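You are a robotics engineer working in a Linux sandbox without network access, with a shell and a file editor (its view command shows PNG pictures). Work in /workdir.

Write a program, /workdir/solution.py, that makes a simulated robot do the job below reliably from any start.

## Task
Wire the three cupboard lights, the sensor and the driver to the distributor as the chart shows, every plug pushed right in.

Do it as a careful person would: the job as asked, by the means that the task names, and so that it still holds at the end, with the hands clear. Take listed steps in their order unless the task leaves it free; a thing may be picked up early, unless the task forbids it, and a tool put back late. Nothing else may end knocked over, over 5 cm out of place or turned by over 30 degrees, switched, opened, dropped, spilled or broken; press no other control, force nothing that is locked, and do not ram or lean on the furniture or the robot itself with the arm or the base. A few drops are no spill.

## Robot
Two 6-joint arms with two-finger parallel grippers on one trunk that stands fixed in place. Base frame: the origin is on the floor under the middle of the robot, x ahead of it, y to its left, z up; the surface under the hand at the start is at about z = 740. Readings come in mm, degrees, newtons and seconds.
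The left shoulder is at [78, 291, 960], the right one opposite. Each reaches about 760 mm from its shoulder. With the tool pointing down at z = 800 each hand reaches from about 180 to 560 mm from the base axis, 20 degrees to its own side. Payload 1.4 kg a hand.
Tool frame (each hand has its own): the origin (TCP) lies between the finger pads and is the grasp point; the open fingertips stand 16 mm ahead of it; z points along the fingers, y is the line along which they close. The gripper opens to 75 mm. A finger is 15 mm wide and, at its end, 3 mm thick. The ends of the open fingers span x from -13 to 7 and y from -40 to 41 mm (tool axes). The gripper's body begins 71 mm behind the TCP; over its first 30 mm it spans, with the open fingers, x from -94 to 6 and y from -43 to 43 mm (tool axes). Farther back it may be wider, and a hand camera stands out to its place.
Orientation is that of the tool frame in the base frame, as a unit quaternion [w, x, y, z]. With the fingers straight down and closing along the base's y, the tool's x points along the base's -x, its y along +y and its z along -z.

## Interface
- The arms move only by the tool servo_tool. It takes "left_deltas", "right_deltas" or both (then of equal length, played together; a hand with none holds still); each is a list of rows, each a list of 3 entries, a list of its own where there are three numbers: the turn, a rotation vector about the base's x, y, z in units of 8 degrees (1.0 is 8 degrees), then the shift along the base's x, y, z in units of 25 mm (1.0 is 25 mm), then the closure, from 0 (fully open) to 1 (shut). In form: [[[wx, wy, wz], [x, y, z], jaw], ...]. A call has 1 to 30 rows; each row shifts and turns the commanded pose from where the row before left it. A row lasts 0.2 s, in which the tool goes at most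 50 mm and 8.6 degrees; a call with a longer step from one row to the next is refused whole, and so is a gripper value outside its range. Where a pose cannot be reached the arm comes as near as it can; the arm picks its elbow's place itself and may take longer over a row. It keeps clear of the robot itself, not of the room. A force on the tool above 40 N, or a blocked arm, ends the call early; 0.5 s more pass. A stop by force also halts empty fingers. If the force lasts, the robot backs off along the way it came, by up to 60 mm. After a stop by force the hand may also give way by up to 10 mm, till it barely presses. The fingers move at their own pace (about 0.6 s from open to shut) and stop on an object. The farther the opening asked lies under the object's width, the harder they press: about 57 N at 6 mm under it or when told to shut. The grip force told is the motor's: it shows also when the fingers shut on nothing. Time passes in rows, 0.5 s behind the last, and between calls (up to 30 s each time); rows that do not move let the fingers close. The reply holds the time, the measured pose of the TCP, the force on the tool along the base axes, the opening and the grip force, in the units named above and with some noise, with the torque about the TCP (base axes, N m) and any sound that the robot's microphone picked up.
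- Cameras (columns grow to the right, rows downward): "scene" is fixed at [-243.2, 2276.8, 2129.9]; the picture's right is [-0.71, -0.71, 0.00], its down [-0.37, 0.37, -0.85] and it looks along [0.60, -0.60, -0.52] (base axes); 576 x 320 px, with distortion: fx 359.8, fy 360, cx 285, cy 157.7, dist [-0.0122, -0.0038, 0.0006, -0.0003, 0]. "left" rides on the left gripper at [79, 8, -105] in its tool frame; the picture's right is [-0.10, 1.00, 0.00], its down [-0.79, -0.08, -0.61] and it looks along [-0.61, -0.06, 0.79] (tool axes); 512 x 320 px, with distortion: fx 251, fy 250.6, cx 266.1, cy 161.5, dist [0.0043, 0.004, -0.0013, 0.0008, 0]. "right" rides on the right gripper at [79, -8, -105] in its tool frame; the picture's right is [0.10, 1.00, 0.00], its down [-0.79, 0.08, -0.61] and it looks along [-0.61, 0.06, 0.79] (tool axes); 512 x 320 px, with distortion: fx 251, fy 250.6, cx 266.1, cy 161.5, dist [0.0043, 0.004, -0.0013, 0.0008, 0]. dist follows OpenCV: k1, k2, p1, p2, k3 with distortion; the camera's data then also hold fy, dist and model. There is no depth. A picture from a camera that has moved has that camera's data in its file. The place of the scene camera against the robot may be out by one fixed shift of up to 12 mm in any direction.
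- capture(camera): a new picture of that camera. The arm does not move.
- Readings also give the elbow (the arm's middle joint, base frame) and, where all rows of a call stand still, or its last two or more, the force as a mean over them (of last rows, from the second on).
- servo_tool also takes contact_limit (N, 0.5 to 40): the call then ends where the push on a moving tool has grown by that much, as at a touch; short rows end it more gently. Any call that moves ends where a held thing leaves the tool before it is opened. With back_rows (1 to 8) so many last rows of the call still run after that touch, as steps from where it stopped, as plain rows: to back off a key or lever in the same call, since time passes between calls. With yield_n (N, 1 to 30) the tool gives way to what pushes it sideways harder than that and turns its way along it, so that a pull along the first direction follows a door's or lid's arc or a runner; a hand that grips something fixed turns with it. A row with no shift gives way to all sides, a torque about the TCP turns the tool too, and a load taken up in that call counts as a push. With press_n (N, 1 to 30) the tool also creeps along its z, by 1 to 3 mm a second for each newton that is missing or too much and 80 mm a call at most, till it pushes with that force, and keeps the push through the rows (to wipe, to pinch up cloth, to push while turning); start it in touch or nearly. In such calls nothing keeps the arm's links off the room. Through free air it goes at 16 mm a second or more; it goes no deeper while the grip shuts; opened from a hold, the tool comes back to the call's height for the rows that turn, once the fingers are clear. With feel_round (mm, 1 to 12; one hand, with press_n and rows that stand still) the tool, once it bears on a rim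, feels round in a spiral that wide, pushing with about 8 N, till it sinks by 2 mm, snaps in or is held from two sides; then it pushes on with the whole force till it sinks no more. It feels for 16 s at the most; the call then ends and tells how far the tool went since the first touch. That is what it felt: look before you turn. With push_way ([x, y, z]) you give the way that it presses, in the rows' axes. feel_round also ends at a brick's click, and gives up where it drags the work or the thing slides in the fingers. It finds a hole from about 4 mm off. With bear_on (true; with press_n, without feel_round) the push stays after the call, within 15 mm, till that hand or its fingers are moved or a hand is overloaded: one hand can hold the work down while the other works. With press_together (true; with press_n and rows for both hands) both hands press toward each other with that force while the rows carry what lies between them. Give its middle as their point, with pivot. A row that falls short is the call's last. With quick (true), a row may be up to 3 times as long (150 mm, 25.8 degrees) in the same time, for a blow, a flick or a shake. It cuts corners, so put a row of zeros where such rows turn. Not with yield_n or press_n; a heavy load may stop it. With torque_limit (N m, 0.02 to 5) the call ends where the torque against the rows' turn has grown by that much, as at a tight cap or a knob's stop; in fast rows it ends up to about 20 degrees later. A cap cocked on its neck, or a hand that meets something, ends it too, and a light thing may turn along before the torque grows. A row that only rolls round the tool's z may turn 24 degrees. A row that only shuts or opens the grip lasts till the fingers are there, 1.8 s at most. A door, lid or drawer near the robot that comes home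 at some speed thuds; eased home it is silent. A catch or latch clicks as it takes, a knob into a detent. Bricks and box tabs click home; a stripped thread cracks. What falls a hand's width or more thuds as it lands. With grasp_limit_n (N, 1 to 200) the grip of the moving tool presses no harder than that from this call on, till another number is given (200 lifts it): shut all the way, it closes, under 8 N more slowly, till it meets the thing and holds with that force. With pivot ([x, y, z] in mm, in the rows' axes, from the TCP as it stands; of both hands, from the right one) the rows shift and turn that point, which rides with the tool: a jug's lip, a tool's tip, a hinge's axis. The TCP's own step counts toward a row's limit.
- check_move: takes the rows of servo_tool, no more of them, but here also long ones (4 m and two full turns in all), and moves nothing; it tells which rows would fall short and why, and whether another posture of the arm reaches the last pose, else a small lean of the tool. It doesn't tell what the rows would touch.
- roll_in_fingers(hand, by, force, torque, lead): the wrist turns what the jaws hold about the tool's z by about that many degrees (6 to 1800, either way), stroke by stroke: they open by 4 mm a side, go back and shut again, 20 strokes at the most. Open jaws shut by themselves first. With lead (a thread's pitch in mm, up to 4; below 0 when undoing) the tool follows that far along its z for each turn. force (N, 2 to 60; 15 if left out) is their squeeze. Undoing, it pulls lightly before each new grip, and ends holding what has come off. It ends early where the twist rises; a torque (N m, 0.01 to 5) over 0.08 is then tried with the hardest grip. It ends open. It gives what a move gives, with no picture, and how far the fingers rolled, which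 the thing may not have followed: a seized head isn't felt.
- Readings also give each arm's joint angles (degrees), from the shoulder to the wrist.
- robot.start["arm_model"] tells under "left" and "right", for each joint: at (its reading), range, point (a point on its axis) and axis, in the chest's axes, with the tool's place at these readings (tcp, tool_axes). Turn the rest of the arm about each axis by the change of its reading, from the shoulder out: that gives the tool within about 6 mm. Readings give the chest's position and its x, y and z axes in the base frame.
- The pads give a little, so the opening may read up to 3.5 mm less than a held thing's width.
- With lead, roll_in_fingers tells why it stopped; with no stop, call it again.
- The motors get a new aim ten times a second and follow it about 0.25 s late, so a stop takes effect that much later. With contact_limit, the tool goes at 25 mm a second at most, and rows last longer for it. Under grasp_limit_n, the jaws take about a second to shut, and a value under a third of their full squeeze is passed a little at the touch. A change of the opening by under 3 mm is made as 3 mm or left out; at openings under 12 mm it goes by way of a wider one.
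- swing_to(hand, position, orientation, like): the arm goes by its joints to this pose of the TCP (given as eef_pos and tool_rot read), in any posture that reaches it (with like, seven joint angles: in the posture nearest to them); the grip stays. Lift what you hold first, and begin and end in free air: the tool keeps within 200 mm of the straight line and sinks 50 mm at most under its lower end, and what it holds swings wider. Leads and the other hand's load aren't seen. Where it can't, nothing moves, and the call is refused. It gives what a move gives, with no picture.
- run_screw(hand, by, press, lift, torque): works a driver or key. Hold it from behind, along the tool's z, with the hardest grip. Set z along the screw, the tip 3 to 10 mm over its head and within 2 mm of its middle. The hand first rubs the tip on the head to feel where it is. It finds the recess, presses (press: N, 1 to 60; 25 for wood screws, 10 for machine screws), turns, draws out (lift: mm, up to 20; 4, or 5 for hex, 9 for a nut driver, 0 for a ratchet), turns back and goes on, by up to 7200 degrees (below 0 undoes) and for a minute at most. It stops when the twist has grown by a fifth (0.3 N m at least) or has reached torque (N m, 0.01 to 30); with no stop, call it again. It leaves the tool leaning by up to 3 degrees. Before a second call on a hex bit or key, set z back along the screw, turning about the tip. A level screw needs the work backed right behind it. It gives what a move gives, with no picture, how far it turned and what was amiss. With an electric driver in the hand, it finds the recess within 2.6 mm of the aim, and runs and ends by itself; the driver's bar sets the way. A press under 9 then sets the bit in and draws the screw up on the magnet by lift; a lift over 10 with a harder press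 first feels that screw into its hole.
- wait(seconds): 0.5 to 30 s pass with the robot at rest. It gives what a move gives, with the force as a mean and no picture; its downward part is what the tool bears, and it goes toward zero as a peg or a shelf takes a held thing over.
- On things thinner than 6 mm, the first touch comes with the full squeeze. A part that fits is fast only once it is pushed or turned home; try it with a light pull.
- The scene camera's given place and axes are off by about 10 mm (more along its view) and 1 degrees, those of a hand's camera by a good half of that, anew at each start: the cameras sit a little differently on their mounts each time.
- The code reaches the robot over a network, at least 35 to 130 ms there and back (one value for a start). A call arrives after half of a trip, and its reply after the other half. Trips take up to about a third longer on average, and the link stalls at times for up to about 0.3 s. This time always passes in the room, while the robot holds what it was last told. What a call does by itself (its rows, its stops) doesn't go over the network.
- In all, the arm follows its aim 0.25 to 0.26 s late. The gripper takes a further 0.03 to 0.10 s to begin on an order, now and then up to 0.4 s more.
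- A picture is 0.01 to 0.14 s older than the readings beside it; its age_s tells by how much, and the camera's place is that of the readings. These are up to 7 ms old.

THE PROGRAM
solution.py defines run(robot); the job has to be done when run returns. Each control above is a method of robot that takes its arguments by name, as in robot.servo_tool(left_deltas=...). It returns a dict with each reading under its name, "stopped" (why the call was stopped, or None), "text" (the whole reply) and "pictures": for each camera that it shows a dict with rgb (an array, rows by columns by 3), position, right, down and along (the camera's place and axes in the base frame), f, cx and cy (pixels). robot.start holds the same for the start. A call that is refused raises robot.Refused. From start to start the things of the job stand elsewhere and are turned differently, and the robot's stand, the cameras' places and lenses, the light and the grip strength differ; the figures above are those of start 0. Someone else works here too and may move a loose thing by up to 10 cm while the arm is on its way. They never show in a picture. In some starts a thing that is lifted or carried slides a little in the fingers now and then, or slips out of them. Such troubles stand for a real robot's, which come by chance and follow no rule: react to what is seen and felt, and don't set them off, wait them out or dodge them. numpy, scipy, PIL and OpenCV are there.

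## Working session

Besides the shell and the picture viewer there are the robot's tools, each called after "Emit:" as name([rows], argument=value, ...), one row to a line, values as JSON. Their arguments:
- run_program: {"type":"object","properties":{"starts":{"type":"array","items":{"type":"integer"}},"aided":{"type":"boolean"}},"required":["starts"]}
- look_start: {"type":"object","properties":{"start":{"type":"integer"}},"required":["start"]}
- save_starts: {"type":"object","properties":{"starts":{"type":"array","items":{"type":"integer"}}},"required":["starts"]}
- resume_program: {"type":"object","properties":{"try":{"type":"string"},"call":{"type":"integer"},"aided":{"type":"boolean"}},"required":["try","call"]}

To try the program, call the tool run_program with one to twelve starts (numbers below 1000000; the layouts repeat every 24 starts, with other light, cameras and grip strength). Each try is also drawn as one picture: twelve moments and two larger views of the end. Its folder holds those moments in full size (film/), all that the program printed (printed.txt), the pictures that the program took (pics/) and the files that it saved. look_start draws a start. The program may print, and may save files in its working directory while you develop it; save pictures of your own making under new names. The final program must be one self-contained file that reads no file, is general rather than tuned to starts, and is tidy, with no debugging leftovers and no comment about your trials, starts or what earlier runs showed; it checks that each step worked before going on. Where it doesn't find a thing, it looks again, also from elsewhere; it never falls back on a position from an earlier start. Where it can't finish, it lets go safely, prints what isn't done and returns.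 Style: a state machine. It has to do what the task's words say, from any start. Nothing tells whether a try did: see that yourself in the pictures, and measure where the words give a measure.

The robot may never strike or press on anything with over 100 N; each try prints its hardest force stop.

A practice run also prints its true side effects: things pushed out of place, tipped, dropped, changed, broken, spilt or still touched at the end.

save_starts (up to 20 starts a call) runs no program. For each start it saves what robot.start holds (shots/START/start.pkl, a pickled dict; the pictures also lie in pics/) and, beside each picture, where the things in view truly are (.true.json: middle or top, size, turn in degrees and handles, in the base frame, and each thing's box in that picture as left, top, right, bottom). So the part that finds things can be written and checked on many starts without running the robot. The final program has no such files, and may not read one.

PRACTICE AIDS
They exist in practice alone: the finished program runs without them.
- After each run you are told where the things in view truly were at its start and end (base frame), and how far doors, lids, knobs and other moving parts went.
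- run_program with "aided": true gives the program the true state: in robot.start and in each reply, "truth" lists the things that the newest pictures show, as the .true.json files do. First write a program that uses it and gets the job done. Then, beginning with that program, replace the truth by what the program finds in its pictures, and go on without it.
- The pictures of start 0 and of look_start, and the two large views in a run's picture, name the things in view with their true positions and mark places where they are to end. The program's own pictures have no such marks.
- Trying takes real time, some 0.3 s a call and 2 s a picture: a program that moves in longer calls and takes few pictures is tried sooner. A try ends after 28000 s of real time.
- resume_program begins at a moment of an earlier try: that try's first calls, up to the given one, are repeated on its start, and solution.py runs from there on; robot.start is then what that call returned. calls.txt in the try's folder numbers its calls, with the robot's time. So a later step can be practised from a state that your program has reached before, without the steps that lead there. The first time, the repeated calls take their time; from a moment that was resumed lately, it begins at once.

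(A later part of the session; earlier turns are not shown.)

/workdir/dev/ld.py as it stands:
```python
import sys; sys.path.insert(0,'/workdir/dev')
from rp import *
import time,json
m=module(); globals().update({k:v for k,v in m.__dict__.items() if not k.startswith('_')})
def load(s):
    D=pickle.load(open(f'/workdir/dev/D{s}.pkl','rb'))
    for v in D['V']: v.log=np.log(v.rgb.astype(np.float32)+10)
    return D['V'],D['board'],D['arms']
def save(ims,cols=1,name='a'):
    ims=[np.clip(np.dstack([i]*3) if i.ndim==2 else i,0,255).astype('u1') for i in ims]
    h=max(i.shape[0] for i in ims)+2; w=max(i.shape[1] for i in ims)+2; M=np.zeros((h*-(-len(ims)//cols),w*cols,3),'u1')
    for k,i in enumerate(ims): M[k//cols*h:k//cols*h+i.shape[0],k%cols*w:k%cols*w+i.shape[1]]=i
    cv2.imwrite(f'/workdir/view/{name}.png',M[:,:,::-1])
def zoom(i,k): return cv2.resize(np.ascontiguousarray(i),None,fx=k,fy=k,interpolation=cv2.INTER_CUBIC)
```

```bash
cd /workdir && cat src/e_board.py && cat dev/hooks.py dev/build.py dev/lr.py && ls dev
```

```text
# ----------------------------------------------------------------------------------------------------------------
# The board. Its frame: ahead of the boxes' faces, to the left of the distributor's middle, and height
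# ----------------------------------------------------------------------------------------------------------------

SOCKET_HEIGHT, PLATE_TOP = TABLE + 31.0, TABLE + 18.0
PLATE = (-4.0, -276.0, 344.0)  # front, right end, left end
LAMPS = (297.0, 213.0, -223.0)
SENSOR, DRIVER = 139.0, -144.0
TERMINALS = {"S": 80.0, "1": 48.0, "2": 16.0, "3": -16.0, "4": -48.0, "IN": -80.0}
# Each box as (middle, width, depth, brightness).
BOXES = [(left, 70, 80, 0.55) for left in LAMPS] + [(SENSOR, 50, 50, -0.4), (0, 200, 56, 1.0), (DRIVER, 60, 110, 1.0)]
BACK_WALL = 112.0  # the chart and other tall things stand behind this


def mosaic(views, points, image_of=lambda view: view.log, sharpness=4.0, least=0.0):
    """What the views show at these points, the near and steep ones counting most, and how well each point is seen."""
    total, weights, best = 0.0, 1e-12, 0.0
    for view in views:
        values, seen = view.sample(points, image_of(view))
        offset = view.eye - points
        quality = seen * np.maximum(200.0 * offset[..., 2] / (offset ** 2).sum(-1), 0.0)
        weight = (quality > least) * quality ** sharpness
        total, weights, best = total + values * weight[..., None], weights + weight, np.maximum(best, quality)
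    return (total / weights[..., None]).astype(np.float32), best


def colourfulness(log_rgb):
    return norm(log_rgb - log_rgb.mean(-1, keepdims=True), -1)


class Board:
    """Where the plate with the lamps, the sensor, the distributor and the driver lies."""

    def __init__(self, origin, heading):
        self.origin, self.heading = vec(origin[:2], 0.0), heading

    @property
    def axes(self):
        return frame(self.heading)

    def place(self, ahead, left, height=SOCKET_HEIGHT):
        return self.origin + np.stack(np.broadcast_arrays(ahead, left, height), -1) @ self.axes.T

    def local(self, points):
        return (points - self.origin) @ self.axes

    def plan(self, ahead, left, height, shape, step=1.0):
        """A level raster, seen from the robot, that starts at this far left corner."""
        return Grid(self.place(ahead, left, height), -self.axes[:, 0], -self.axes[:, 1], shape, step)

    @staticmethod
    def pattern(step):
        """The tops of the boxes as (brightness, colourfulness), from 84 mm ahead and 340 mm left."""
        ahead, left = np.meshgrid(84 - np.arange(0, 88, step), 340 - np.arange(0, 604, step), indexing="ij")
        picture = np.zeros(ahead.shape + (2,), np.float32)
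        picture[..., 0] = 0.3
        for middle, width, depth, brightness in BOXES:
            picture[(abs(left - middle) < width / 2) & (ahead > 0) & (ahead < depth), 0] = brightness
        for middle in LAMPS:
            picture[np.hypot(left - middle, ahead - 52) < 25, 0] = 1.1
            picture[(abs(left - middle) < 28) & (abs(ahead - 12.5) < 8.5), 1] = 0.8
        return picture

    @classmethod
    def find(cls, views):
        """The board where the pattern of its boxes fits best, and how well it fits (1 at the most)."""
        best = (-1.0, cls((450.0, 0.0), 0.0))
        for step, turns, depth, width in ((6.0, np.arange(-60, 61, 3.0), 400, 800), (2.0, np.arange(-3, 3.1, 0.5), 100, 360)):
            pattern, around = blur(cls.pattern(step), 0.7), best[1]
            for heading in around.heading + turns:
                grid = cls(around.origin, heading).plan(depth + 20, width + 30, BOX_TOP,
                                                        (int(2 * depth / step) - 2, int(2 * width / step)), step)
                colour, quality = mosaic(views, grid.points())
                picture = np.dstack([colour.mean(2), 2.0 * np.minimum(colourfulness(colour), 0.4)])
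                picture[quality == 0] = np.median(picture[quality > 0], 0) if quality.any() else 0.0
                fits = np.nan_to_num(cv2.matchTemplate(blur(picture, 0.7), pattern, cv2.TM_CCOEFF_NORMED))
                row, column = np.unravel_index(fits.argmax(), fits.shape)
                if fits.max() > best[0] or best[1] is around:
                    best = (fits.max(), cls(grid.place(row + 84 / step, column + 340 / step), heading))
        return best[1], best[0]

    def sight(self, view, left, reach):
        """Where the view shows the open socket that is expected here, as (left, height) on the faces, or None."""
        step, half = 0.5, int((reach + 7) / 0.5)
        offsets = step * np.arange(-half, half + 1)
        colour, seen = view.sample(self.place(0.0, left + offsets, SOCKET_HEIGHT + offsets[:, None]))
        grey = colour.mean(2)
        distance = np.hypot(offsets, offsets[:, None])
        usable = shrink(seen, 7) & (distance <= reach)
        if not usable.any():
            return None
        weight = seen.astype(np.float32)
        depth = np.where(usable, masked_blur(grey, weight, 7.0) - masked_blur(grey, weight, 2.5), -1.0)
        row, column = np.unravel_index(depth.argmax(), depth.shape)
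        around = np.hypot(offsets - offsets[column], offsets[:, None] - offsets[row])
        rim = grey[seen & (around > 4.5) & (around < 6.5)]
        contrast = np.median(rim) - grey[row, column]
        if contrast < 0.2 or np.percentile(rim, 90) - np.percentile(rim, 10) > 0.6 * contrast:
            return None
        mass = np.maximum(np.median(rim) - 0.4 * contrast - grey, 0.0) * (around < 5.0)
        if (mass[~shrink(seen, 1)] > 0).any():
            return None
        return np.array([left + (mass * offsets).sum() / mass.sum(),
                         SOCKET_HEIGHT + (mass * offsets[:, None]).sum() / mass.sum()])

    def sightings(self, view, sockets, reach):
        """(socket, where it is seen) for those of these sockets that the view shows near and square enough."""
        eye = self.local(view.eye)
        near = [left for left in sockets if 0.55 * norm(eye - [0, left, SOCKET_HEIGHT]) < -eye[0] < 290]
        return [(left, seen) for left in near if (seen := self.sight(view, left, reach)) is not None]

    def refine(self, views, sockets):
        """Moves the board to where its sockets are seen. Returns how many sightings agree."""
        agree = 0
        for reach in (8.0, 5.0, 3.0):
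            rows, errors = [], []
            for view in views:
                eye = self.local(view.eye)
                for left, seen in self.sightings(view, sockets, reach):
                    slope = (eye[1:] - seen) / -eye[0]
                    rows += [[slope[0], 1.0, -slope[0] * left, 0.0], [slope[1], 0.0, -slope[1] * left, 1.0]]
                    errors += list(seen - [left, SOCKET_HEIGHT])
            if len(errors) < 12:
                return 0
            rows, errors, weight = np.array(rows), np.array(errors), np.ones(len(errors))
            for _ in range(6):
                shift = np.linalg.solve(rows.T * weight @ rows + np.diag([0.01, 0.01, 500.0, 4.0]),
                                        rows.T * weight @ errors)
                weight = 1.0 / (1.0 + (errors - rows @ shift) ** 2)
            self.origin, self.heading = self.place(shift[0], shift[1], 0.0), self.heading + math.degrees(shift[2])
            agree = int((weight > 0.4).sum() // 2)
            note("board", self.origin, round(self.heading, 2), shift, len(errors) // 2, agree, (1.48 * np.median(abs(errors - rows @ shift))).round(2))  #DBG
        return agree

    def clearance(self, points):
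        """How far each point is from the table, the board and the things behind it."""
        ahead, left, height = np.moveaxis(self.local(points), -1, 0)
        beside = np.maximum(np.maximum(left - PLATE[2], PLATE[1] - left), 0.0)

        def outside(front, top):
            gaps = np.stack([front - ahead, height - top, np.where(beside > 0, beside, -np.inf)])
            return np.where(gaps.max(0) > 0, norm(np.maximum(gaps, 0.0), 0), gaps.max(0))

        return np.minimum.reduce([height - TABLE, BACK_WALL - ahead, outside(PLATE[0], PLATE_TOP),
                                  outside(0.0, BOX_TOP), outside(25.0, BOX_TOP + 6.0)])
# ---- development hooks ----
import pickle as _pk, time as _tm, traceback as _tb, glob as _gl, os as _os
_LOG = []; _CALLS = []; _T = [0.0]; _T0 = [0.0]; _LIMIT = 1800
def note(*a):
    _LOG.append(f"[{len(_CALLS)} {_T[0]:.0f}s] " + " ".join(str(x) for x in a))
def _history(folder):
    """start and calls of an earlier try, each picture with the name of its file"""
    start, calls = _pk.load(open(f"{folder}/calls.pkl", "rb"))
    files = sorted([f for f in _gl.glob(f"{folder}/pics/*.png") if not _os.path.basename(f).startswith("000_")], key=lambda f: int(_os.path.basename(f).split("_")[0]))
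    own = [p for c in calls if not isinstance(c[2], str) for p in c[2]["pictures"].values() if "file" not in p]
    for p, f in zip(own, files[len(files) - len(own):]):
        p["file"] = f
    return start, calls
class _End(BaseException):
    pass
class _Rec:
    def __init__(s, r, resume=None):
        s._r = r; s._old = []
        s.Refused = r.Refused if r else type("Refused", (Exception,), {})
        if resume:
            s.start, s._old = _history(resume[0]); s._old = s._old[:resume[1]]
        else:
            s.start = r.start
    def __getattr__(s, n):
        def f(**k):
            if len(_CALLS) < len(s._old):
                name, kw, c = s._old[len(_CALLS)]
                if name != n or set(kw) != set(k):
                    note("DIVERGED", name, list(kw), n, list(k)); print(_LOG[-1]); raise _End()
                _CALLS.append((name, kw, c))
                if isinstance(c, str): raise s.Refused(c)
                _T0[0] = c.get("t", _T0[0])
                r = dict(c); r["pictures"] = {h: dict(p, rgb=cv2.imread(p["file"])[:, :, ::-1].copy()) for h, p in c["pictures"].items()}
            elif s._r is None or _T[0] > _T0[0] + _LIMIT:
                raise _End()
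            else:
                try:
                    r = getattr(s._r, n)(**k)
                except s._r.Refused as e:
                    _CALLS.append((n, k, str(e))); raise
                c = dict(r); c["pictures"] = {h: {a: b for a, b in p.items() if a != "rgb"} for h, p in r.get("pictures", {}).items()}
                _CALLS.append((n, k, c))
            _T[0] = r.get("t", _T[0])
            if r.get("stopped"): note("  stopped:", r["stopped"][:110])
            return r
        return f
_VIEWS = {}; _JOB = []
_vi = View.__init__
def _view_init(self, *a):
    _vi(self, *a); self.call = len(_CALLS); _VIEWS[len(_CALLS)] = self
    for k in [k for k in _VIEWS if 0 < k < len(_CALLS) - 40 and _VIEWS[k].rgb is not None and _JOB and _JOB[0].wiring and _VIEWS[k] not in _JOB[0].views and not (_JOB[0].table and _VIEWS[k] in _JOB[0].table.views)]:
        _VIEWS[k].rgb = _VIEWS[k].log = _VIEWS[k]._open = None
View.__init__ = _view_init
_ji = Job.__init__
def _job_init(self, *a):
    _JOB.append(self); _ji(self, *a)
Job.__init__ = _job_init
def _dump_views(path):
    job = _JOB[0]
    _pk.dump(dict(board=job.board and (job.board.origin, job.board.heading), arms={a.hand: dict(model=a.model, eye=a.eye, hand_margin=a.hand_margin) for a in job.arms},
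                  views={k: dict({n: x for n, x in v.__dict__.items() if n not in ("rgb", "log", "_open", "arm")}, hand=v.arm.hand) for k, v in _VIEWS.items() if k}), open(path, "wb"))
_run = run
def run(robot):
    np.set_printoptions(precision=2, suppress=True, linewidth=220)
    rec = _Rec(robot, _RESUME)
    try:
        _run(rec)
    except _End:
        note("TIME LIMIT"); print("dev time limit")
    except Exception:
        note(_tb.format_exc()); print(_tb.format_exc()[-600:])
    note("cpu", _tm.process_time()); _dump_views("views.pkl")
    _pk.dump((dict(rec.start), _CALLS), open("calls.pkl", "wb")); open("log.txt", "w").write("\n".join(_LOG) + "\n")
import glob,sys,re
# build.py final | build.py dev [experiment.py|-] [run n]
def source(extra=None,final=False,resume=None):
    parts=[open(f).read().rstrip('\n')+'\n' for f in sorted(glob.glob('/workdir/src/*.py'))]
    s='\n\n'.join(parts)
    if final: return ''.join(l for l in s.splitlines(True) if not l.rstrip().endswith('#DBG'))
    if extra and extra!='-':
        for e in extra.split(','): s+='\n\n'+open(e).read()
    return s+f'\n\n_RESUME = {resume!r}\n'+open('/workdir/dev/hooks.py').read()
if __name__=='__main__':
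    a=sys.argv+[None]*3
    s=source(a[2],a[1]=='final',('/workdir/runs/'+a[3],int(a[4])) if a[3] else None); compile(s,'solution.py','exec'); open('/workdir/solution.py','w').write(s); print(len(s.splitlines()),'lines')
"""lr: R=Run(name): .board .arms .view(call) .groups() of consecutive scans"""
exec(open('/workdir/dev/ld.py').read())
import re
class Run:
    def __init__(s,name):
        s.d='/workdir/runs/'+name; s.name=name; s.start,s.calls=m._history(s.d); s.D=pickle.load(open(s.d+'/views.pkl','rb')); s.board=Board(*s.D['board'])
        s.arms=[Arm(s.start,h) for h in HANDS]
        for a in s.arms: a.__dict__.update(s.D['arms'][a.hand])
        s.log=open(s.d+'/log.txt').read().splitlines()
    def view(s,k):
        v=View.__new__(View); v.__dict__.update(s.D['views'][k]); v.arm=s.arms[HANDS.index(v.hand)]; v._open=None
        v.rgb=cv2.imread(s.calls[k-1][2]['pictures'][v.hand]['file'])[:,:,::-1].copy(); v.log=np.log(v.rgb.astype(np.float32)+10); return v
    def states(s,name):
        """lists of capture calls within each visit of that state"""
        marks=[(int(l[1:].split()[0]),l.split('== ')[1].strip()) for l in s.log if '] == ' in l]+[(10**6,'')]
        return [g for (a,n),(b,_) in zip(marks,marks[1:]) if n==name and (g:=[k for k in s.D['views'] if a<k<=b])]
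def outline(im,v,p,colour,k=1,off=(0,0)):
    pts=np.column_stack(v.project(p.place(*BODY.T))); pts=(pts-off+.5)*k-.5
    for i,j in itertools.combinations(range(8),2):
        if (BODY[i]!=BODY[j]).sum()==1 and (BODY[i,2]>0 or BODY[j,2]>0): cv2.line(im,np.int32(pts[i]*8),np.int32(pts[j]*8),colour,1,cv2.LINE_AA,3)
    a=(np.column_stack(v.project(p.place(np.array([13,13+PIN[p.colour]]))))-off+.5)*k-.5; cv2.line(im,np.int32(a[0]*8),np.int32(a[1]*8),colour,1,cv2.LINE_AA,3)
D0.pkl
D11.pkl
D13.pkl
D14.pkl
D16.pkl
D2.pkl
D20.pkl
D4.pkl
D5.pkl
D6.pkl
D8.pkl
D9.pkl
IH_016_start24.pkl
IH_016_start26.pkl
IH_016_start29.pkl
IH_017_start49.pkl
IH_017_start52.pkl
IH_017_start53.pkl
IH_017_start54.pkl
IH_017_start56.pkl
IH_017_start57.pkl
IH_017_start60.pkl
IH_017_start61.pkl
an1.py
an2.py
an3.py
build.py
cache.py
cal1.py
exp2.py
exp3.py
exp4.py
exp5.py
exp6.py
exp6a.py
exp7.py
exp8.py
explib.py
fing.py
geo.py
geo2.py
hooks.py
ih.py
ih2.py
ihx.py
kin.py
lag.py
lag2.py
lag3.py
ld.py
lg.sh
lr.py
norun.py
ortho.py
ortho2.py
pic.py
pose0.pkl
pose1.pkl
pose27.pkl
pu.py
reach.py
redo.py
rp.py
sfm.py
sfm2.py
sfm3.py
sfm4.py
sfm5.py
t1.py
t10.py
t11.py
t12.py
t13.py
t14.py
t15.py
t16.py
t17.py
t18.py
t19.py
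t2.py
t20.py
t3.py
t4.py
t5.py
t6.py
t7.py
t8.py
t9.py
tips.py
truth.py
up.py
```

```bash
cd /workdir && cat dev/lg.sh dev/pic.py dev/t16.py dev/pu.py; grep -n -B3 -A8 "== ROLL" runs/019_start85/log.txt | grep -v settle | cut -c1-220 | head -70
```

```text
#!/bin/bash
# lg.sh run from_call [width]
awk -F'[][ ]' -v n=$2 '!/^\[/ || $2>=n' /workdir/runs/$1/log.txt | grep -v '   settle' | cut -c1-${3:-260}
"""pic.py run scale cols call[@x0,y0,x1,y1]... : pictures taken at these calls (log numbering), turned upright"""
import sys,pickle,glob,os,cv2,numpy as np
run='/workdir/runs/'+sys.argv[1]; k=float(sys.argv[2]); cols=int(sys.argv[3])
start,calls=pickle.load(open(f'{run}/calls.pkl','rb'))
files=sorted([f for f in glob.glob(f'{run}/pics/*.png') if not os.path.basename(f).startswith('000_')],key=lambda f:int(os.path.basename(f).split('_')[0]))
own=[(i,p) for i,c in enumerate(calls,1) if not isinstance(c[2],str) for p in c[2]['pictures'].values()]
new=[p for i,p in own if 'file' not in p]
for p,f in zip(new,files[len(files)-len(new):]): p['file']=f
F={i:p['file'] for i,p in own}; ims=[]
for a in sys.argv[4:]:
    n,_,box=a.partition('@')
    ns=[i for i in F if int(n.split('-')[0])<=i<=int(n.split('-')[1])] if '-' in n else [max(i for i in F if i<=int(n))]
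    for n in ns:
        im=cv2.imread(F[n])[::-1,::-1]
        if box: x0,y0,x1,y1=map(int,box.split(',')); im=im[y0:y1,x0:x1]
        im=cv2.resize(np.ascontiguousarray(im),None,fx=k,fy=k,interpolation=cv2.INTER_CUBIC)
        if os.environ.get('G'): im=np.uint8(255*(im/255.)**float(os.environ['G']))
        cv2.putText(im,str(n),(3,14),0,.5,(0,255,255),1); ims.append(im)
h=max(i.shape[0] for i in ims)+2; w=max(i.shape[1] for i in ims)+2; M=np.zeros((h*-(-len(ims)//cols),w*cols,3),'u1')
for j,i in enumerate(ims): M[j//cols*h:j//cols*h+i.shape[0],j%cols*w:j%cols*w+i.shape[1]]=i
cv2.imwrite('/workdir/view/a.png',M)
exec(open('/workdir/dev/lr.py').read())
R=Run(sys.argv[1]); a,b=int(sys.argv[2]),int(sys.argv[3])
for i in range(a,b+1):
    n,k,c=R.calls[i-1]
    if n!='servo_tool': continue
    h='left' if 'left_deltas' in k else 'right'; arm=R.arms[HANDS.index(h)]; arm.read(c); arm.aim=arm.q
    rows=k[h+'_deltas']; print(i,len(rows),'cmd',(25*np.sum([r[1] for r in rows],0)).round(1),(8*np.sum([r[0] for r in rows],0)).round(1),'tcp',R.board.local(arm.true_pose()[0]).round(1),'F',arm.force)
"""pu.py runs... : one line a probe"""
import sys,re,numpy as np
def arr(t): return [np.array(list(map(float,x.split()))) for x in re.findall(r'\[([-\d. e]+)\]',t)]
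for r in sys.argv[1:]:
    plan=''; n=0
    for l in open(f'/workdir/runs/{r}/log.txt'):
        if not l.startswith('['): continue
        k,t=l[1:].split()[0],l.split('] ',1)[1]
        if t.startswith('plan '): plan=' '.join(t.split()[:2])+' '+' '.join(t.split(' to ')[1].split()[:2])+' roll'+t.split('roll')[1].split()[0]; n=0
        if t.startswith('shut'): shut=arr(t)[0]
        if t.startswith('   settle'): se=t.split()[1]+t.split(None,2)[2].strip()
        if t.startswith('probe'):
            n+=1
            if n==1: print(r[-2:],plan,'shut',shut.round(1))
            line=f'  {k} {t.split(")")[0][6:]}) s{se.split("[")[0]}'
        if t.startswith('  fed'): line+=' fed '+' '.join(f'{x:.1f}' for x in arr(t)[0])+' |'
        if t.startswith('  push'): a=arr(t); line+=f' {float(t.split()[1]):.0f}:{a[0][0]:.1f},{a[0][1]:.0f},{a[0][2]:.0f}'+('SNAP' if 'snap' in t else '')
        if 'stopped:' in t and n: line+=' !'+('blk' if 'blocked' in t else '40N')
        if t.startswith('  eased') and n<=int(__import__('os').environ.get('N',3)): print(line,'| '+' '.join(f'{x:.1f}' for x in arr(t)[0]))
205-[378 592s] == INSPECT
206-[381 599s] inspect [(array([ 2.88, -3.66,  0.  ]), 0.0, 1.3, 0.33)]
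207-[381 599s] plan white [-13. 224.] 92 to 213.0 left cost 4.6 z [-0.02 -0.26 -0.97] rev ROLLING along 0 roll 0.0 goal None
208:[381 599s] == ROLL
210-[385 606s] pressed [-0.18  0.36  3.07] [-0.2 -0.4  3. ]
211-[390 613s] inspect [(array([-0.54, -0.94,  0.  ]), 0.0, 1.45, 0.82)]
212-[390 613s] TROUBLE ROLL it has stayed where it was
213-[390 613s] == RECOVER
214-[391 614s] == SCAN
215-[408 635s] scan white 2 [([-28.0, 397.0], 72, 1.6, 1.3), ([-14.0, 220.0], 92, 0.9, 0.6)]
216-[408 635s] scan black 2 [([-45.0, 139.0], -11, 1.0, 0.7), ([-62.0, 79.0], 24, 1.0, 0.9)]
--
221-[408 635s] == INSPECT
222-[412 646s] inspect [(array([ 3.37, -2.15,  0.  ]), 0.0, 1.38, 0.5)]
223-[412 646s] plan white [-13. 223.] 92 to 213.0 left cost 7.1 z [-0.02 -0.26 -0.97] rev ROLLING along 0 roll 0.0 goal None
224:[412 646s] == ROLL
226-[416 652s] pressed [0.15 1.24 3.  ] [ 0.8 -0.3  3.2]
227-[421 659s] inspect [(array([-0.,  0.,  0.]), 0.0, 1.49, 0.74)]
228-[421 659s] TROUBLE ROLL it has stayed where it was
229-[421 659s] == RECOVER
230-[423 662s] == SCAN
231-[440 683s] scan white 2 [([-26.0, 396.0], 90, 1.4, 0.0), ([-16.0, 220.0], 92, 1.0, 0.8), ([-15.0, -220.0], 158, 0.9, 0.4)]
232-[440 683s] scan black 2 [([-46.0, 141.0], -6, 1.1, 0.9), ([-62.0, 84.0], 19, 1.0, 0.9)]
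--
237-[440 683s] == INSPECT
238-[444 694s] inspect [(array([ 3.38, -3.65,  0.  ]), 0.0, 1.43, 0.66)]
239-[444 694s] plan white [-13. 224.] 92 to 213.0 left cost 9.6 z [-0.02 -0.26 -0.97] rev ROLLING along 0 roll 0.0 goal None
240:[444 694s] == ROLL
244-[450 703s] pressed [-0.14 -0.26  2.98] [-0.5  0.   5. ]
245-[455 710s] inspect [(array([-0.56, -0.44,  0.  ]), 0.0, 1.33, 0.61)]
246-[455 710s] TROUBLE ROLL it has stayed where it was
247-[455 710s] == RECOVER
248-[457 712s] == SCAN
--
255-[474 733s] == INSPECT
256-[478 744s] inspect [(array([ 3.34, -3.65,  0.  ]), -1.0, 1.34, 0.52)]
257-[478 744s] plan white [-12. 224.] 92 to 213.0 left cost 12.1 z [-0.01 -0.26 -0.97] rev ROLLING along 0 roll 0.0 goal None
258:[478 744s] == ROLL
260-[482 750s] pressed [0.21 1.02 3.18] [0.2 0.  2.1]
261-[487 757s] inspect [(array([-0.5 , -0.02,  0.  ]), 1.0, 1.37, 0.65)]
262-[487 757s] TROUBLE ROLL it has stayed where it was
263-[487 757s] == RECOVER
264-[489 760s] == SCAN
265-[506 780s] scan white 2 [([-28.0, 397.0], 72, 1.6, 1.2), ([-16.0, 220.0], 94, 1.0, 0.8)]
266-[506 780s] scan black 2 [([-62.0, 83.0], 16, 1.0, 0.6), ([-45.0, 140.0], -7, 0.9, 0.7)]
--
271-[506 780s] == INSPECT
272-[510 791s] inspect [(array([ 2.78, -3.2 ,  0.  ]), -1.5, 1.4, 0.4)]
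273-[510 791s] plan white [-13. 223.] 92 to 213.0 left cost 14.6 z [-0.02 -0.26 -0.97] rev ROLLING along 0 roll 0.0 goal None
274:[510 791s] == ROLL
276-[514 798s] pressed [-0.5  -0.03  2.98] [-1.5  1.6  3.6]
277-[519 805s] inspect [(array([ 0.5 , -0.02,  0.  ]), 1.5, 1.41, 0.66)]
278-[519 805s] TROUBLE ROLL it has stayed where it was
279-[519 805s] == RECOVER
280-[521 807s] == SCAN
281-[538 828s] scan white 2 [([-28.0, 397.0], 71, 1.6, 1.2), ([-38.0, -32.0], -1, 1.2, 0.4), ([-17.0, 221.0], 92, 1.0, 0.7)]
282-[538 828s] scan black 2 [([-46.0, 141.0], -6, 1.1, 1.0), ([-62.0, 85.0], 18, 1.0, 0.7)]
--
298-[561 861s] == INSPECT
299-[565 872s] inspect [(array([ 2.96, -2.55,  0.  ]), 0.5, 1.33, 0.5)]
300-[565 872s] plan white [-13. 223.] 92 to 213.0 left cost 17.1 z [-0.01 -0.26 -0.97] rev ROLLING along 0 roll 0.0 goal None
301:[565 872s] == ROLL
303-[569 878s] pressed [-0.2   1.12  3.13] [-1.8 -0.1  3.6]
304-[574 885s] inspect [(array([ 1.  , -0.06,  0.  ]), 1.0, 1.44, 0.68)]
305-[574 885s] TROUBLE ROLL it has stayed where it was
306-[574 885s] == RECOVER
307-[576 887s] == FINISH
308-[577 892s] cpu 59.378132904
```

```bash
cd /workdir && ls runs/019_start85 && cat runs/019_start85/printed.txt | head -30; for s in 72 73 75 76 77 78 79 80 81 82 84 85; do echo "--- $s"; grep -E "TROUBLE|OUT|TIME" runs/019_start$s/log.txt | cut -c1-150; done
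```

```text
calls.pkl
calls.txt
film
film.png
log.txt
pics
printed.txt
solution.py
views.pkl
Could not roll the plug away from the board: it has stayed where it was.
Could not roll the plug away from the board: it has stayed where it was.
Could not roll the plug away from the board: it has stayed where it was.
Could not roll the plug away from the board: it has stayed where it was.
Could not roll the plug away from the board: it has stayed where it was.
Could not look closely at the plug: the white plug is not where it was.
Could not roll the plug away from the board: it has stayed where it was.
Not done: these plugs are not in: white, white, black, black, red.
--- 72
[108 154s] TROUBLE ROLL it has stayed where it was
--- 73
--- 75
[100 147s] TROUBLE ROLL it has stayed where it was
[574 961s] TROUBLE PICK the fingers did not close on the plug alone
[605 1011s] TROUBLE PICK the fingers did not close on the plug alone
[633 1065s] TROUBLE PICK the fingers did not close on the plug alone
[661 1118s] TROUBLE PICK the fingers did not close on the plug alone
[689 1170s] TROUBLE PICK the fingers did not close on the plug alone
[717 1229s] TROUBLE PICK the fingers did not close on the plug alone
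--- 76
[262 448s] TROUBLE INSERT the right arm was stopped: stopped in row 30 (right hand): the arm was blocked; the commanded pose is now the measured one
[302 524s] TROUBLE PICK the fingers did not close on the plug alone
[330 566s] TROUBLE PICK the fingers did not close on the plug alone
[359 611s] TROUBLE PICK the fingers did not close on the plug alone
[389 656s] TROUBLE PICK the fingers did not close on the plug alone
[418 699s] TROUBLE PICK the fingers did not close on the plug alone
[507 847s] TROUBLE PICK something lies under the fingers
--- 77
[621 1020s] TROUBLE INSERT the plug has slipped out
[674 1088s] TROUBLE CHOOSE a black plug is not in sight
[692 1110s] TROUBLE CHOOSE a black plug is not in sight
[710 1133s] TROUBLE CHOOSE a black plug is not in sight
[728 1155s] TROUBLE CHOOSE a black plug is not in sight
[746 1179s] TROUBLE CHOOSE a black plug is not in sight
[764 1202s] TROUBLE CHOOSE a black plug is not in sight
--- 78
[565 875s] TROUBLE PICK the fingers did not close on the plug alone
--- 79
[100 143s] TROUBLE ROLL it has stayed where it was
[131 195s] TROUBLE ROLL it has stayed where it was
[160 237s] TROUBLE PICK the fingers did not close on the plug alone
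[193 295s] TROUBLE ROLL it has stayed where it was
[243 372s] TROUBLE ROLL it has stayed where it was
[274 417s] TROUBLE PICK the plug has slipped out
[308 474s] TROUBLE ROLL it has stayed where it was
--- 80
--- 81
[534 875s] TROUBLE INSERT the plug does not go home
[647 1061s] TROUBLE INSERT the plug does not go home
[740 1198s] TROUBLE INSERT the plug does not go home
[858 1400s] TROUBLE INSERT the plug does not go home
[965 1580s] TROUBLE INSERT the plug does not go home
[1060 1729s] TROUBLE INSERT the plug does not go home
[1105 1801s] TIME LIMIT
--- 82
[137 204s] TROUBLE ROLL it has stayed where it was
[171 257s] TROUBLE ROLL it has stayed where it was
[558 883s] TROUBLE PICK something lies under the fingers
--- 84
--- 85
[390 613s] TROUBLE ROLL it has stayed where it was
[421 659s] TROUBLE ROLL it has stayed where it was
[455 710s] TROUBLE ROLL it has stayed where it was
[487 757s] TROUBLE ROLL it has stayed where it was
[519 805s] TROUBLE ROLL it has stayed where it was
[542 838s] TROUBLE INSPECT the white plug is not where it was
[574 885s] TROUBLE ROLL it has stayed where it was
```

```bash
cd /workdir && python3 dev/t16.py 019_start85 382 389; grep -n -A6 "== ROLL" runs/019_start{72,75,79,82}/log.txt | grep -E "pressed|inspect|TROUBLE" | cut -c1-170; grep -h "ROLLING" runs/019_start*/log.txt | cut -c1-140; G=0.8 python3 dev/pic.py 019_start85 1.5 2 381 390
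```

```text
382 4 cmd [15.8 -2.6 -1. ] [  2.7 -16.1   0.1] tcp [-17.3 224.5 829.4] F [ 5.9 -0.6 -1. ]
383 5 cmd [ -3.7   0.7 -55.2] [0.4 1.2 0. ] tcp [-18.4 223.5 781.8] F [0.3 0.1 1.1]
384 3 cmd [ 0.7 -0.3 -5.3] [-0.  -0.1  0. ] tcp [-18.6 223.5 777.3] F [ 1.  -0.6  1.1]
385 7 cmd [ -0.8   0.1 -13.4] [0.  0.1 0. ] tcp [-18.6 223.1 766.5] F [-0.2 -0.4  3. ]
386 10 cmd [-28.3  -2.4   6.5] [-1.  -1.  -0.2] tcp [-52.  223.3 762.4] F [ 3.1 -0.4 -1. ]
387 5 cmd [ 4.5  0.9 28.4] [ 0.8 -0.3 -0.4] tcp [-50.3 223.4 787.4] F [-0.3  0.  -1.8]
388 5 cmd [19.5  5.9 37.3] [-3.5 16.5  0.2] tcp [-27.4 227.5 830. ] F [-6.6  1.4  0.8]
389 3 cmd [ 4.2  1.4 -1.9] [ 0.6 -1.   0.3] tcp [-23.2 228.1 829.6] F [-1.8  0.5  0. ]
runs/019_start72/log.txt-39-[103 146s] pressed [-0.87 -0.17  3.66] [-0.3  0.2  1.6]
runs/019_start72/log.txt-40-[108 154s] inspect [(array([-0.1, -4. ,  0. ]), -3.0, 1.5, 1.03)]
runs/019_start75/log.txt-38-[96 140s] pressed [0.47 0.43 4.48] [0.1 0.  3. ]
runs/019_start75/log.txt-39-[100 147s] inspect [(array([-0.67, -2.46,  0.  ]), -4.0, 1.33, 0.94)]
runs/019_start75/log.txt-40-[100 147s] TROUBLE ROLL it has stayed where it was
runs/019_start79/log.txt-36-[95 135s] pressed [0.55 0.66 3.62] [-1.5 -0.3  1.1]
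runs/019_start79/log.txt-37-[100 143s] inspect [(array([1. , 0.4, 0. ]), 1.5, 1.05, 0.93)]
runs/019_start79/log.txt-38-[100 143s] TROUBLE ROLL it has stayed where it was
runs/019_start79/log.txt-52-[126 187s] pressed [0.66 0.15 3.65] [ 0.4 -1.1  2.4]
runs/019_start79/log.txt-53-[131 195s] inspect [(array([ 5.81, -2.91,  0.  ]), -2.5, 1.47, 1.08)]
runs/019_start79/log.txt-54-[131 195s] TROUBLE ROLL it has stayed where it was
runs/019_start79/log.txt-89-[188 287s] pressed [1.29 0.09 3.66] [ 0.2 -0.4  2. ]
runs/019_start79/log.txt-90-[193 295s] inspect [(array([2., 0., 0.]), 0.0, 1.38, 1.08)]
runs/019_start79/log.txt-91-[193 295s] TROUBLE ROLL it has stayed where it was
runs/019_start79/log.txt-112-[238 364s] pressed [0.76 0.72 3.66] [-1.3 -0.6  2.2]
runs/019_start79/log.txt-113-[243 372s] inspect [(array([ 2.47, -1.54,  0.  ]), -1.0, 1.43, 1.09)]
runs/019_start79/log.txt-114-[243 372s] TROUBLE ROLL it has stayed where it was
runs/019_start79/log.txt-152-[303 467s] pressed [0.59 0.21 3.48] [0.5 0.4 2. ]
runs/019_start79/log.txt-153-[308 474s] inspect [(array([ 4.17, -1.  ,  0.  ]), 3.0, 1.46, 1.0)]
runs/019_start79/log.txt-154-[308 474s] TROUBLE ROLL it has stayed where it was
runs/019_start82/log.txt-59-[132 197s] pressed [ 0.38 -0.03  3.65] [0.8 0.  2.6]
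runs/019_start82/log.txt-60-[137 204s] inspect [(array([ 0.44, -1.01,  0.  ]), -1.5, 1.72, 1.21)]
runs/019_start82/log.txt-61-[137 204s] TROUBLE ROLL it has stayed where it was
runs/019_start82/log.txt-78-[166 250s] pressed [-0.24  0.58  3.39] [ 0.7 -0.1  3.1]
runs/019_start82/log.txt-79-[171 257s] inspect [(array([ 2.32, -2.17,  0.  ]), 1.5, 1.66, 1.18)]
[96 137s] plan black [-14. -12.] -89 to 80.0 left cost 4.6 z [ 0.01  0.26 -0.97]  ROLLING along 0 roll 0.0 goal None
[88 125s] plan black [-15. -29.] 100 to 80.0 right cost 4.6 z [-0.04 -0.26 -0.97]  ROLLING along 0 roll 0.0 goal None
[90 131s] plan black [-10. -36.] -86 to 80.0 right cost 4.6 z [ 0.02  0.26 -0.97] rev ROLLING along 0 roll 0.0 goal None
[118 170s] plan black [-17. -30.] -97 to 80.0 right cost 7.1 z [-0.03  0.26 -0.97] rev ROLLING along 0 roll 0.0 goal None
[489 813s] plan red [-16.   4.] 155 to -80.0 right cost 5.0 z [-0.23 -0.11 -0.97]  ROLLING along 0 roll 0.0 goal None
[88 122s] plan black [-14. -78.] -84 to 80.0 right cost 4.6 z [ 0.02  0.26 -0.97] rev ROLLING along 0 roll 0.0 goal None
[91 129s] plan black [ -9. -84.] -86 to 80.0 right cost 4.6 z [ 0.01  0.26 -0.97] rev ROLLING along 0 roll 0.0 goal None
[121 173s] plan black [-11. -80.] -86 to 80.0 right cost 7.1 z [ 0.01  0.26 -0.97] rev ROLLING along 0 roll 0.0 goal None
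[182 272s] plan black [-14. -83.] -90 to 80.0 right cost 9.6 z [-0.    0.26 -0.97] rev ROLLING along 0 roll 0.0 goal None
[232 349s] plan black [-14. -83.] -89 to 80.0 right cost 12.1 z [ 0.    0.26 -0.97] rev ROLLING along 0 roll 0.0 goal None
[296 450s] plan black [-12. -81.] -86 to 80.0 right cost 14.6 z [ 0.01  0.26 -0.97] rev ROLLING along 0 roll 0.0 goal None
[125 183s] plan white [-12. -46.] -84 to 48.0 right cost 4.6 z [ 0.02  0.26 -0.97] rev ROLLING along 0 roll 0.0 goal None
[128 190s] plan white [-11. -47.] -85 to 48.0 right cost 4.6 z [ 0.02  0.26 -0.97] rev ROLLING along 0 roll 0.0 goal None
[158 233s] plan white [-12. -45.] -86 to 48.0 right cost 7.1 z [ 0.01  0.26 -0.97] rev ROLLING along 0 roll 0.0 goal None
[92 131s] plan black [-13. -74.] -92 to 80.0 right cost 4.6 z [ 0.01  0.26 -0.97] rev ROLLING along 0 roll 0.0 goal None
[378 592s] plan white [-16. 220.] 92 to 213.0 left cost 4.6 z [-0.02 -0.26 -0.97] rev ROLLING along 0 roll 0.0 goal None
[381 599s] plan white [-13. 224.] 92 to 213.0 left cost 4.6 z [-0.02 -0.26 -0.97] rev ROLLING along 0 roll 0.0 goal None
[408 635s] plan white [-14. 220.] 92 to 213.0 left cost 7.1 z [-0.02 -0.26 -0.97] rev ROLLING along 0 roll 0.0 goal None
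[412 646s] plan white [-13. 223.] 92 to 213.0 left cost 7.1 z [-0.02 -0.26 -0.97] rev ROLLING along 0 roll 0.0 goal None
[444 694s] plan white [-13. 224.] 92 to 213.0 left cost 9.6 z [-0.02 -0.26 -0.97] rev ROLLING along 0 roll 0.0 goal None
[478 744s] plan white [-12. 224.] 92 to 213.0 left cost 12.1 z [-0.01 -0.26 -0.97] rev ROLLING along 0 roll 0.0 goal None
[506 780s] plan white [-16. 220.] 94 to 213.0 left cost 14.6 z [-0.02 -0.26 -0.97] rev ROLLING along 0 roll 0.0 goal None
[510 791s] plan white [-13. 223.] 92 to 213.0 left cost 14.6 z [-0.02 -0.26 -0.97] rev ROLLING along 0 roll 0.0 goal None
[565 872s] plan white [-13. 223.] 92 to 213.0 left cost 17.1 z [-0.01 -0.26 -0.97] rev ROLLING along 0 roll 0.0 goal None
```

View /workdir/view/a.png

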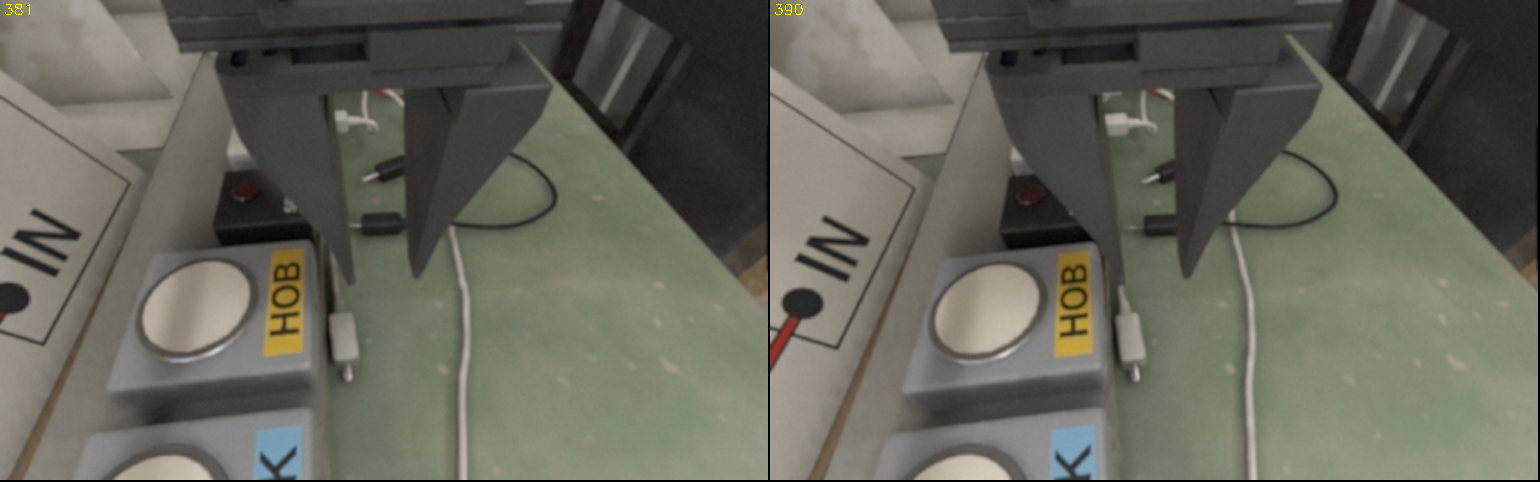

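```bash
cd /workdir && dev/lg.sh 019_start75 520 200 | grep -vE "^\[[0-9]+ [0-9]+s\] (  push|  fed|scan white|scan red|margin|==)" | head -60; G=0.8 python3 dev/pic.py 019_start75 1.5 2 567 597
```

```text
[522 882s] inspect [(array([ 0.59, -0.84,  0.  ]), 0.0, 1.76, 1.37)]
[522 882s] plan black [-92. 101.] -22 to 80.0 left cost 0.2 z [ 0.5   0.   -0.87]   along -3 roll 0 goal None
[526 889s] down [0.04 0.62 1.81] [-1.   0.1  4. ]
[530 894s] shut [0.98 2.39 1.27] [ 0.32 -0.11  0.19] 12.0 [-3.6  2.1  5.6]
[534 901s] offsets [(16.0, array([-0. , -0.3]))]
[538 907s] probe (0.0, 0.5)
[543 916s]   eased [ 1.67  1.56 -0.93] [-8.9  2.6  3.2] 12.0
[562 940s] scan black 1 [([-34.0, 136.0], 16, 1.0, 0.8)]
[562 940s] plan black [-34. 136.] 16 to 139.0 left cost 0.2 z [ 0.5   0.   -0.87]   along -3 roll 0 goal None
[566 949s] inspect [(array([ 0.59, -0.96,  0.  ]), 1.5, 1.58, 1.23)]
[566 949s] plan black [-33. 136.] 18 to 139.0 left cost 0.2 z [ 0.5   0.   -0.87]   along -3 roll 0 goal None
[571 957s] down [ 0.89 -0.56  0.98] [0.5 0.2 1.7]
[574 961s] shut [ 0.85 -1.9   1.13] [-0.88 -0.07 -0.17] 1.0 [-0.4 -0.1  1.3]
[574 961s] TROUBLE PICK the fingers did not close on the plug alone
[593 985s] scan black 1 [([-18.0, 165.0], 66, 1.1, 0.7)]
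[593 985s] plan black [-18. 165.] 66 to 139.0 left cost 1.3 z [ 0.62  0.   -0.79]   along -7 roll 0 goal None
[597 994s] inspect [(array([-1.1 , -4.09,  0.  ]), 4.5, 1.41, 0.8)]
[597 994s] plan black [-14. 163.] 71 to 139.0 left cost 10.7 z [-0.17  0.   -0.98] rev  along -35 roll 0.0 goal ([-74.0, 143.0], 71)
[601 1007s] down [ 0.51 -1.28  2.62] [-2.8  0.7  2.5]
[605 1011s] shut [0.33 1.37 0.96] [ 0.23  0.54 -0.01] 0.0 [-0.8  1.8  3.1]
[605 1011s] TROUBLE PICK the fingers did not close on the plug alone
[624 1038s] scan black 1 [([-29.0, 171.0], 96, 1.3, 0.9)]
[624 1038s] plan black [-29. 171.] 96 to 139.0 left cost 8.0 z [-0.17  0.   -0.98] rev  along -7 roll 0.0 goal ([-70.0, 150.0], 76)
[628 1052s] inspect [(array([ 4.27, -1.85,  0.  ]), 1.0, 1.58, 1.34)]
[628 1052s] plan black [-28. 175.] 96 to 139.0 left cost 8.2 z [-0.17  0.   -0.98] rev  along -7 roll 0.0 goal ([-74.0, 152.0], 62)
[632 1063s] down [0.5  0.91 0.63] [-1.   0.1  1.5]
[633 1065s] shut [0.55 1.38 0.05] [-0.16  0.08  0.15] 17.0 [-2.6  0.6  1.6]
[633 1065s] TROUBLE PICK the fingers did not close on the plug alone
[652 1090s] scan black 1 [([-30.0, 171.0], 99, 1.4, 0.9)]
[652 1090s] plan black [-30. 171.] 99 to 139.0 left cost 8.6 z [-0.17  0.   -0.98] rev  along 2 roll 0.0 goal ([-76.0, 149.0], 64)
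[656 1105s] inspect [(array([ 1.76, -1.68,  0.  ]), 1.0, 1.54, 1.15)]
[656 1105s] plan black [-28. 173.] 100 to 139.0 left cost 8.6 z [-0.17  0.   -0.98] rev  along 2 roll 0.0 goal ([-75.0, 152.0], 65)
[660 1117s] down [-0.38  1.12  0.14] [ 1.  -0.8  0.9]
[661 1118s] shut [ 0.39  0.87 -0.02] [0.07 0.04 0.22] 17.0 [-0.2  0.2  2.5]
[661 1118s] TROUBLE PICK the fingers did not close on the plug alone
[680 1143s] scan black 1 [([-30.0, 171.0], 104, 1.3, 1.2)]
[680 1143s] plan black [-30. 171.] 104 to 139.0 left cost 10.6 z [-0.17  0.   -0.98] rev  along -3 roll 0.0 goal ([-110.0, 111.0], 104)
[684 1158s] inspect [(array([ 1.57, -1.97,  0.  ]), -11.5, 1.5, 1.26)]
[684 1158s] plan black [-29. 173.] 92 to 139.0 left cost 4.4 z [ 0.37  0.   -0.93]   along -3 roll 0 goal None
[688 1169s] down [-0.03 -1.06  0.46] [-0.2 -0.7  0.3]
[689 1170s] shut [ 0.07 -0.21  0.12] [-0.06  0.02 -0.05] 16.5 [-1.6  0.6  2.2]
[689 1170s] TROUBLE PICK the fingers did not close on the plug alone
[708 1195s] scan black 1 [([-27.0, 171.0], 92, 1.4, 0.9)]
[708 1195s] plan black [-27. 171.] 92 to 139.0 left cost 5.0 z [ 0.37  0.   -0.93]   along 2 roll 0 goal None
[712 1210s] inspect [(array([-0.87, -1.74,  0.  ]), 7.0, 1.57, 0.91)]
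[712 1210s] plan black [-25. 170.] 100 to 139.0 left cost 14.1 z [-0.5   0.   -0.87] rev  along -7 roll 0.0 goal ([-72.0, 149.0], 65)
[716 1228s] down [-0.11  0.68  0.59] [-1.6  0.6  1.2]
[717 1229s] shut [0.64 0.23 0.4 ] [-0.1  -0.06  0.13] 16.5 [ 0.2 -0.3  2.6]
[717 1229s] TROUBLE PICK the fingers did not close on the plug alone
[720 1237s] cpu 99.754859304
```

View /workdir/view/a.png

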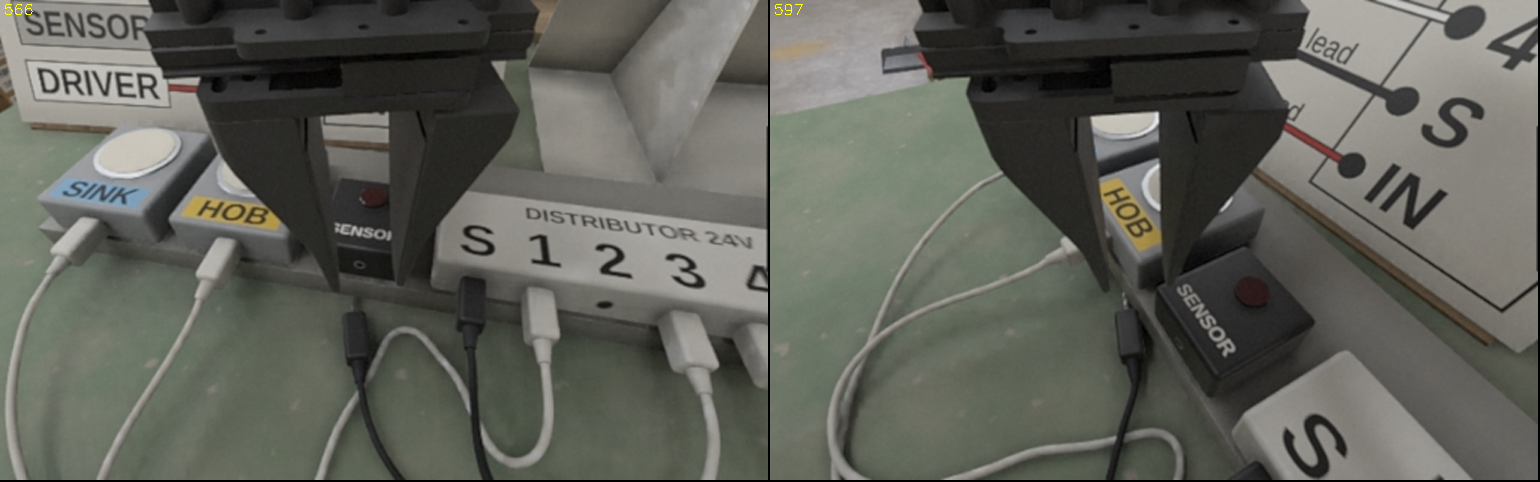

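```bash
cd /workdir && G=0.6 python3 dev/pic.py 019_start75 4 3 566@180,170,300,300 597@180,170,300,300 628@180,170,300,300 656@180,170,300,300 684@180,170,300,300 712@180,170,300,300; python3 dev/t16.py 019_start75 567 575
```

```text
567 6 cmd [-3.5  5.9 14.7] [  7.9 -27.7   1.8] tcp [-42.3 132.2 829.3] F [ 1.9 -0.9  0.1]
568 5 cmd [ -3.5   1.6 -58.7] [0.5 1.  0. ] tcp [-43.4 131.8 779.5] F [ 1.  -0.3  1.6]
569 3 cmd [ 0.2  1.5 -6.4] [-0.3  0.4 -0.4] tcp [-43.2 133.7 772.7] F [-0.1 -0.3  1.7]
570 2 cmd [ 1.3 -1.9  2.6] [-0.8 -0.4  0.8] tcp [-43.4 133.  772.2] F [ 0.1 -0.6  1. ]
571 6 cmd [ -0.1  -1.2 -13.9] [ 0.9 -0.  -1.1] tcp [-42.2 131.4 760.6] F [0.5 0.2 1.7]
572 2 cmd [-2.   2.3  1. ] [-0.6  0.9  0.3] tcp [-41.7 132.9 760.7] F [ 0.3 -0.4  1.3]
573 2 cmd [-1.3  0.1 -0.3] [-0.6  0.6 -0. ] tcp [-41.8 132.9 760.4] F [-0.4  0.4  2. ]
574 3 cmd [0. 0. 0.] [0. 0. 0.] tcp [-41.2 131.6 760.8] F [-0.4 -0.1  1.3]
575 3 cmd [0. 0. 0.] [0. 0. 0.] tcp [-41.4 131.7 760.8] F [ 0.3 -0.9  1. ]
```

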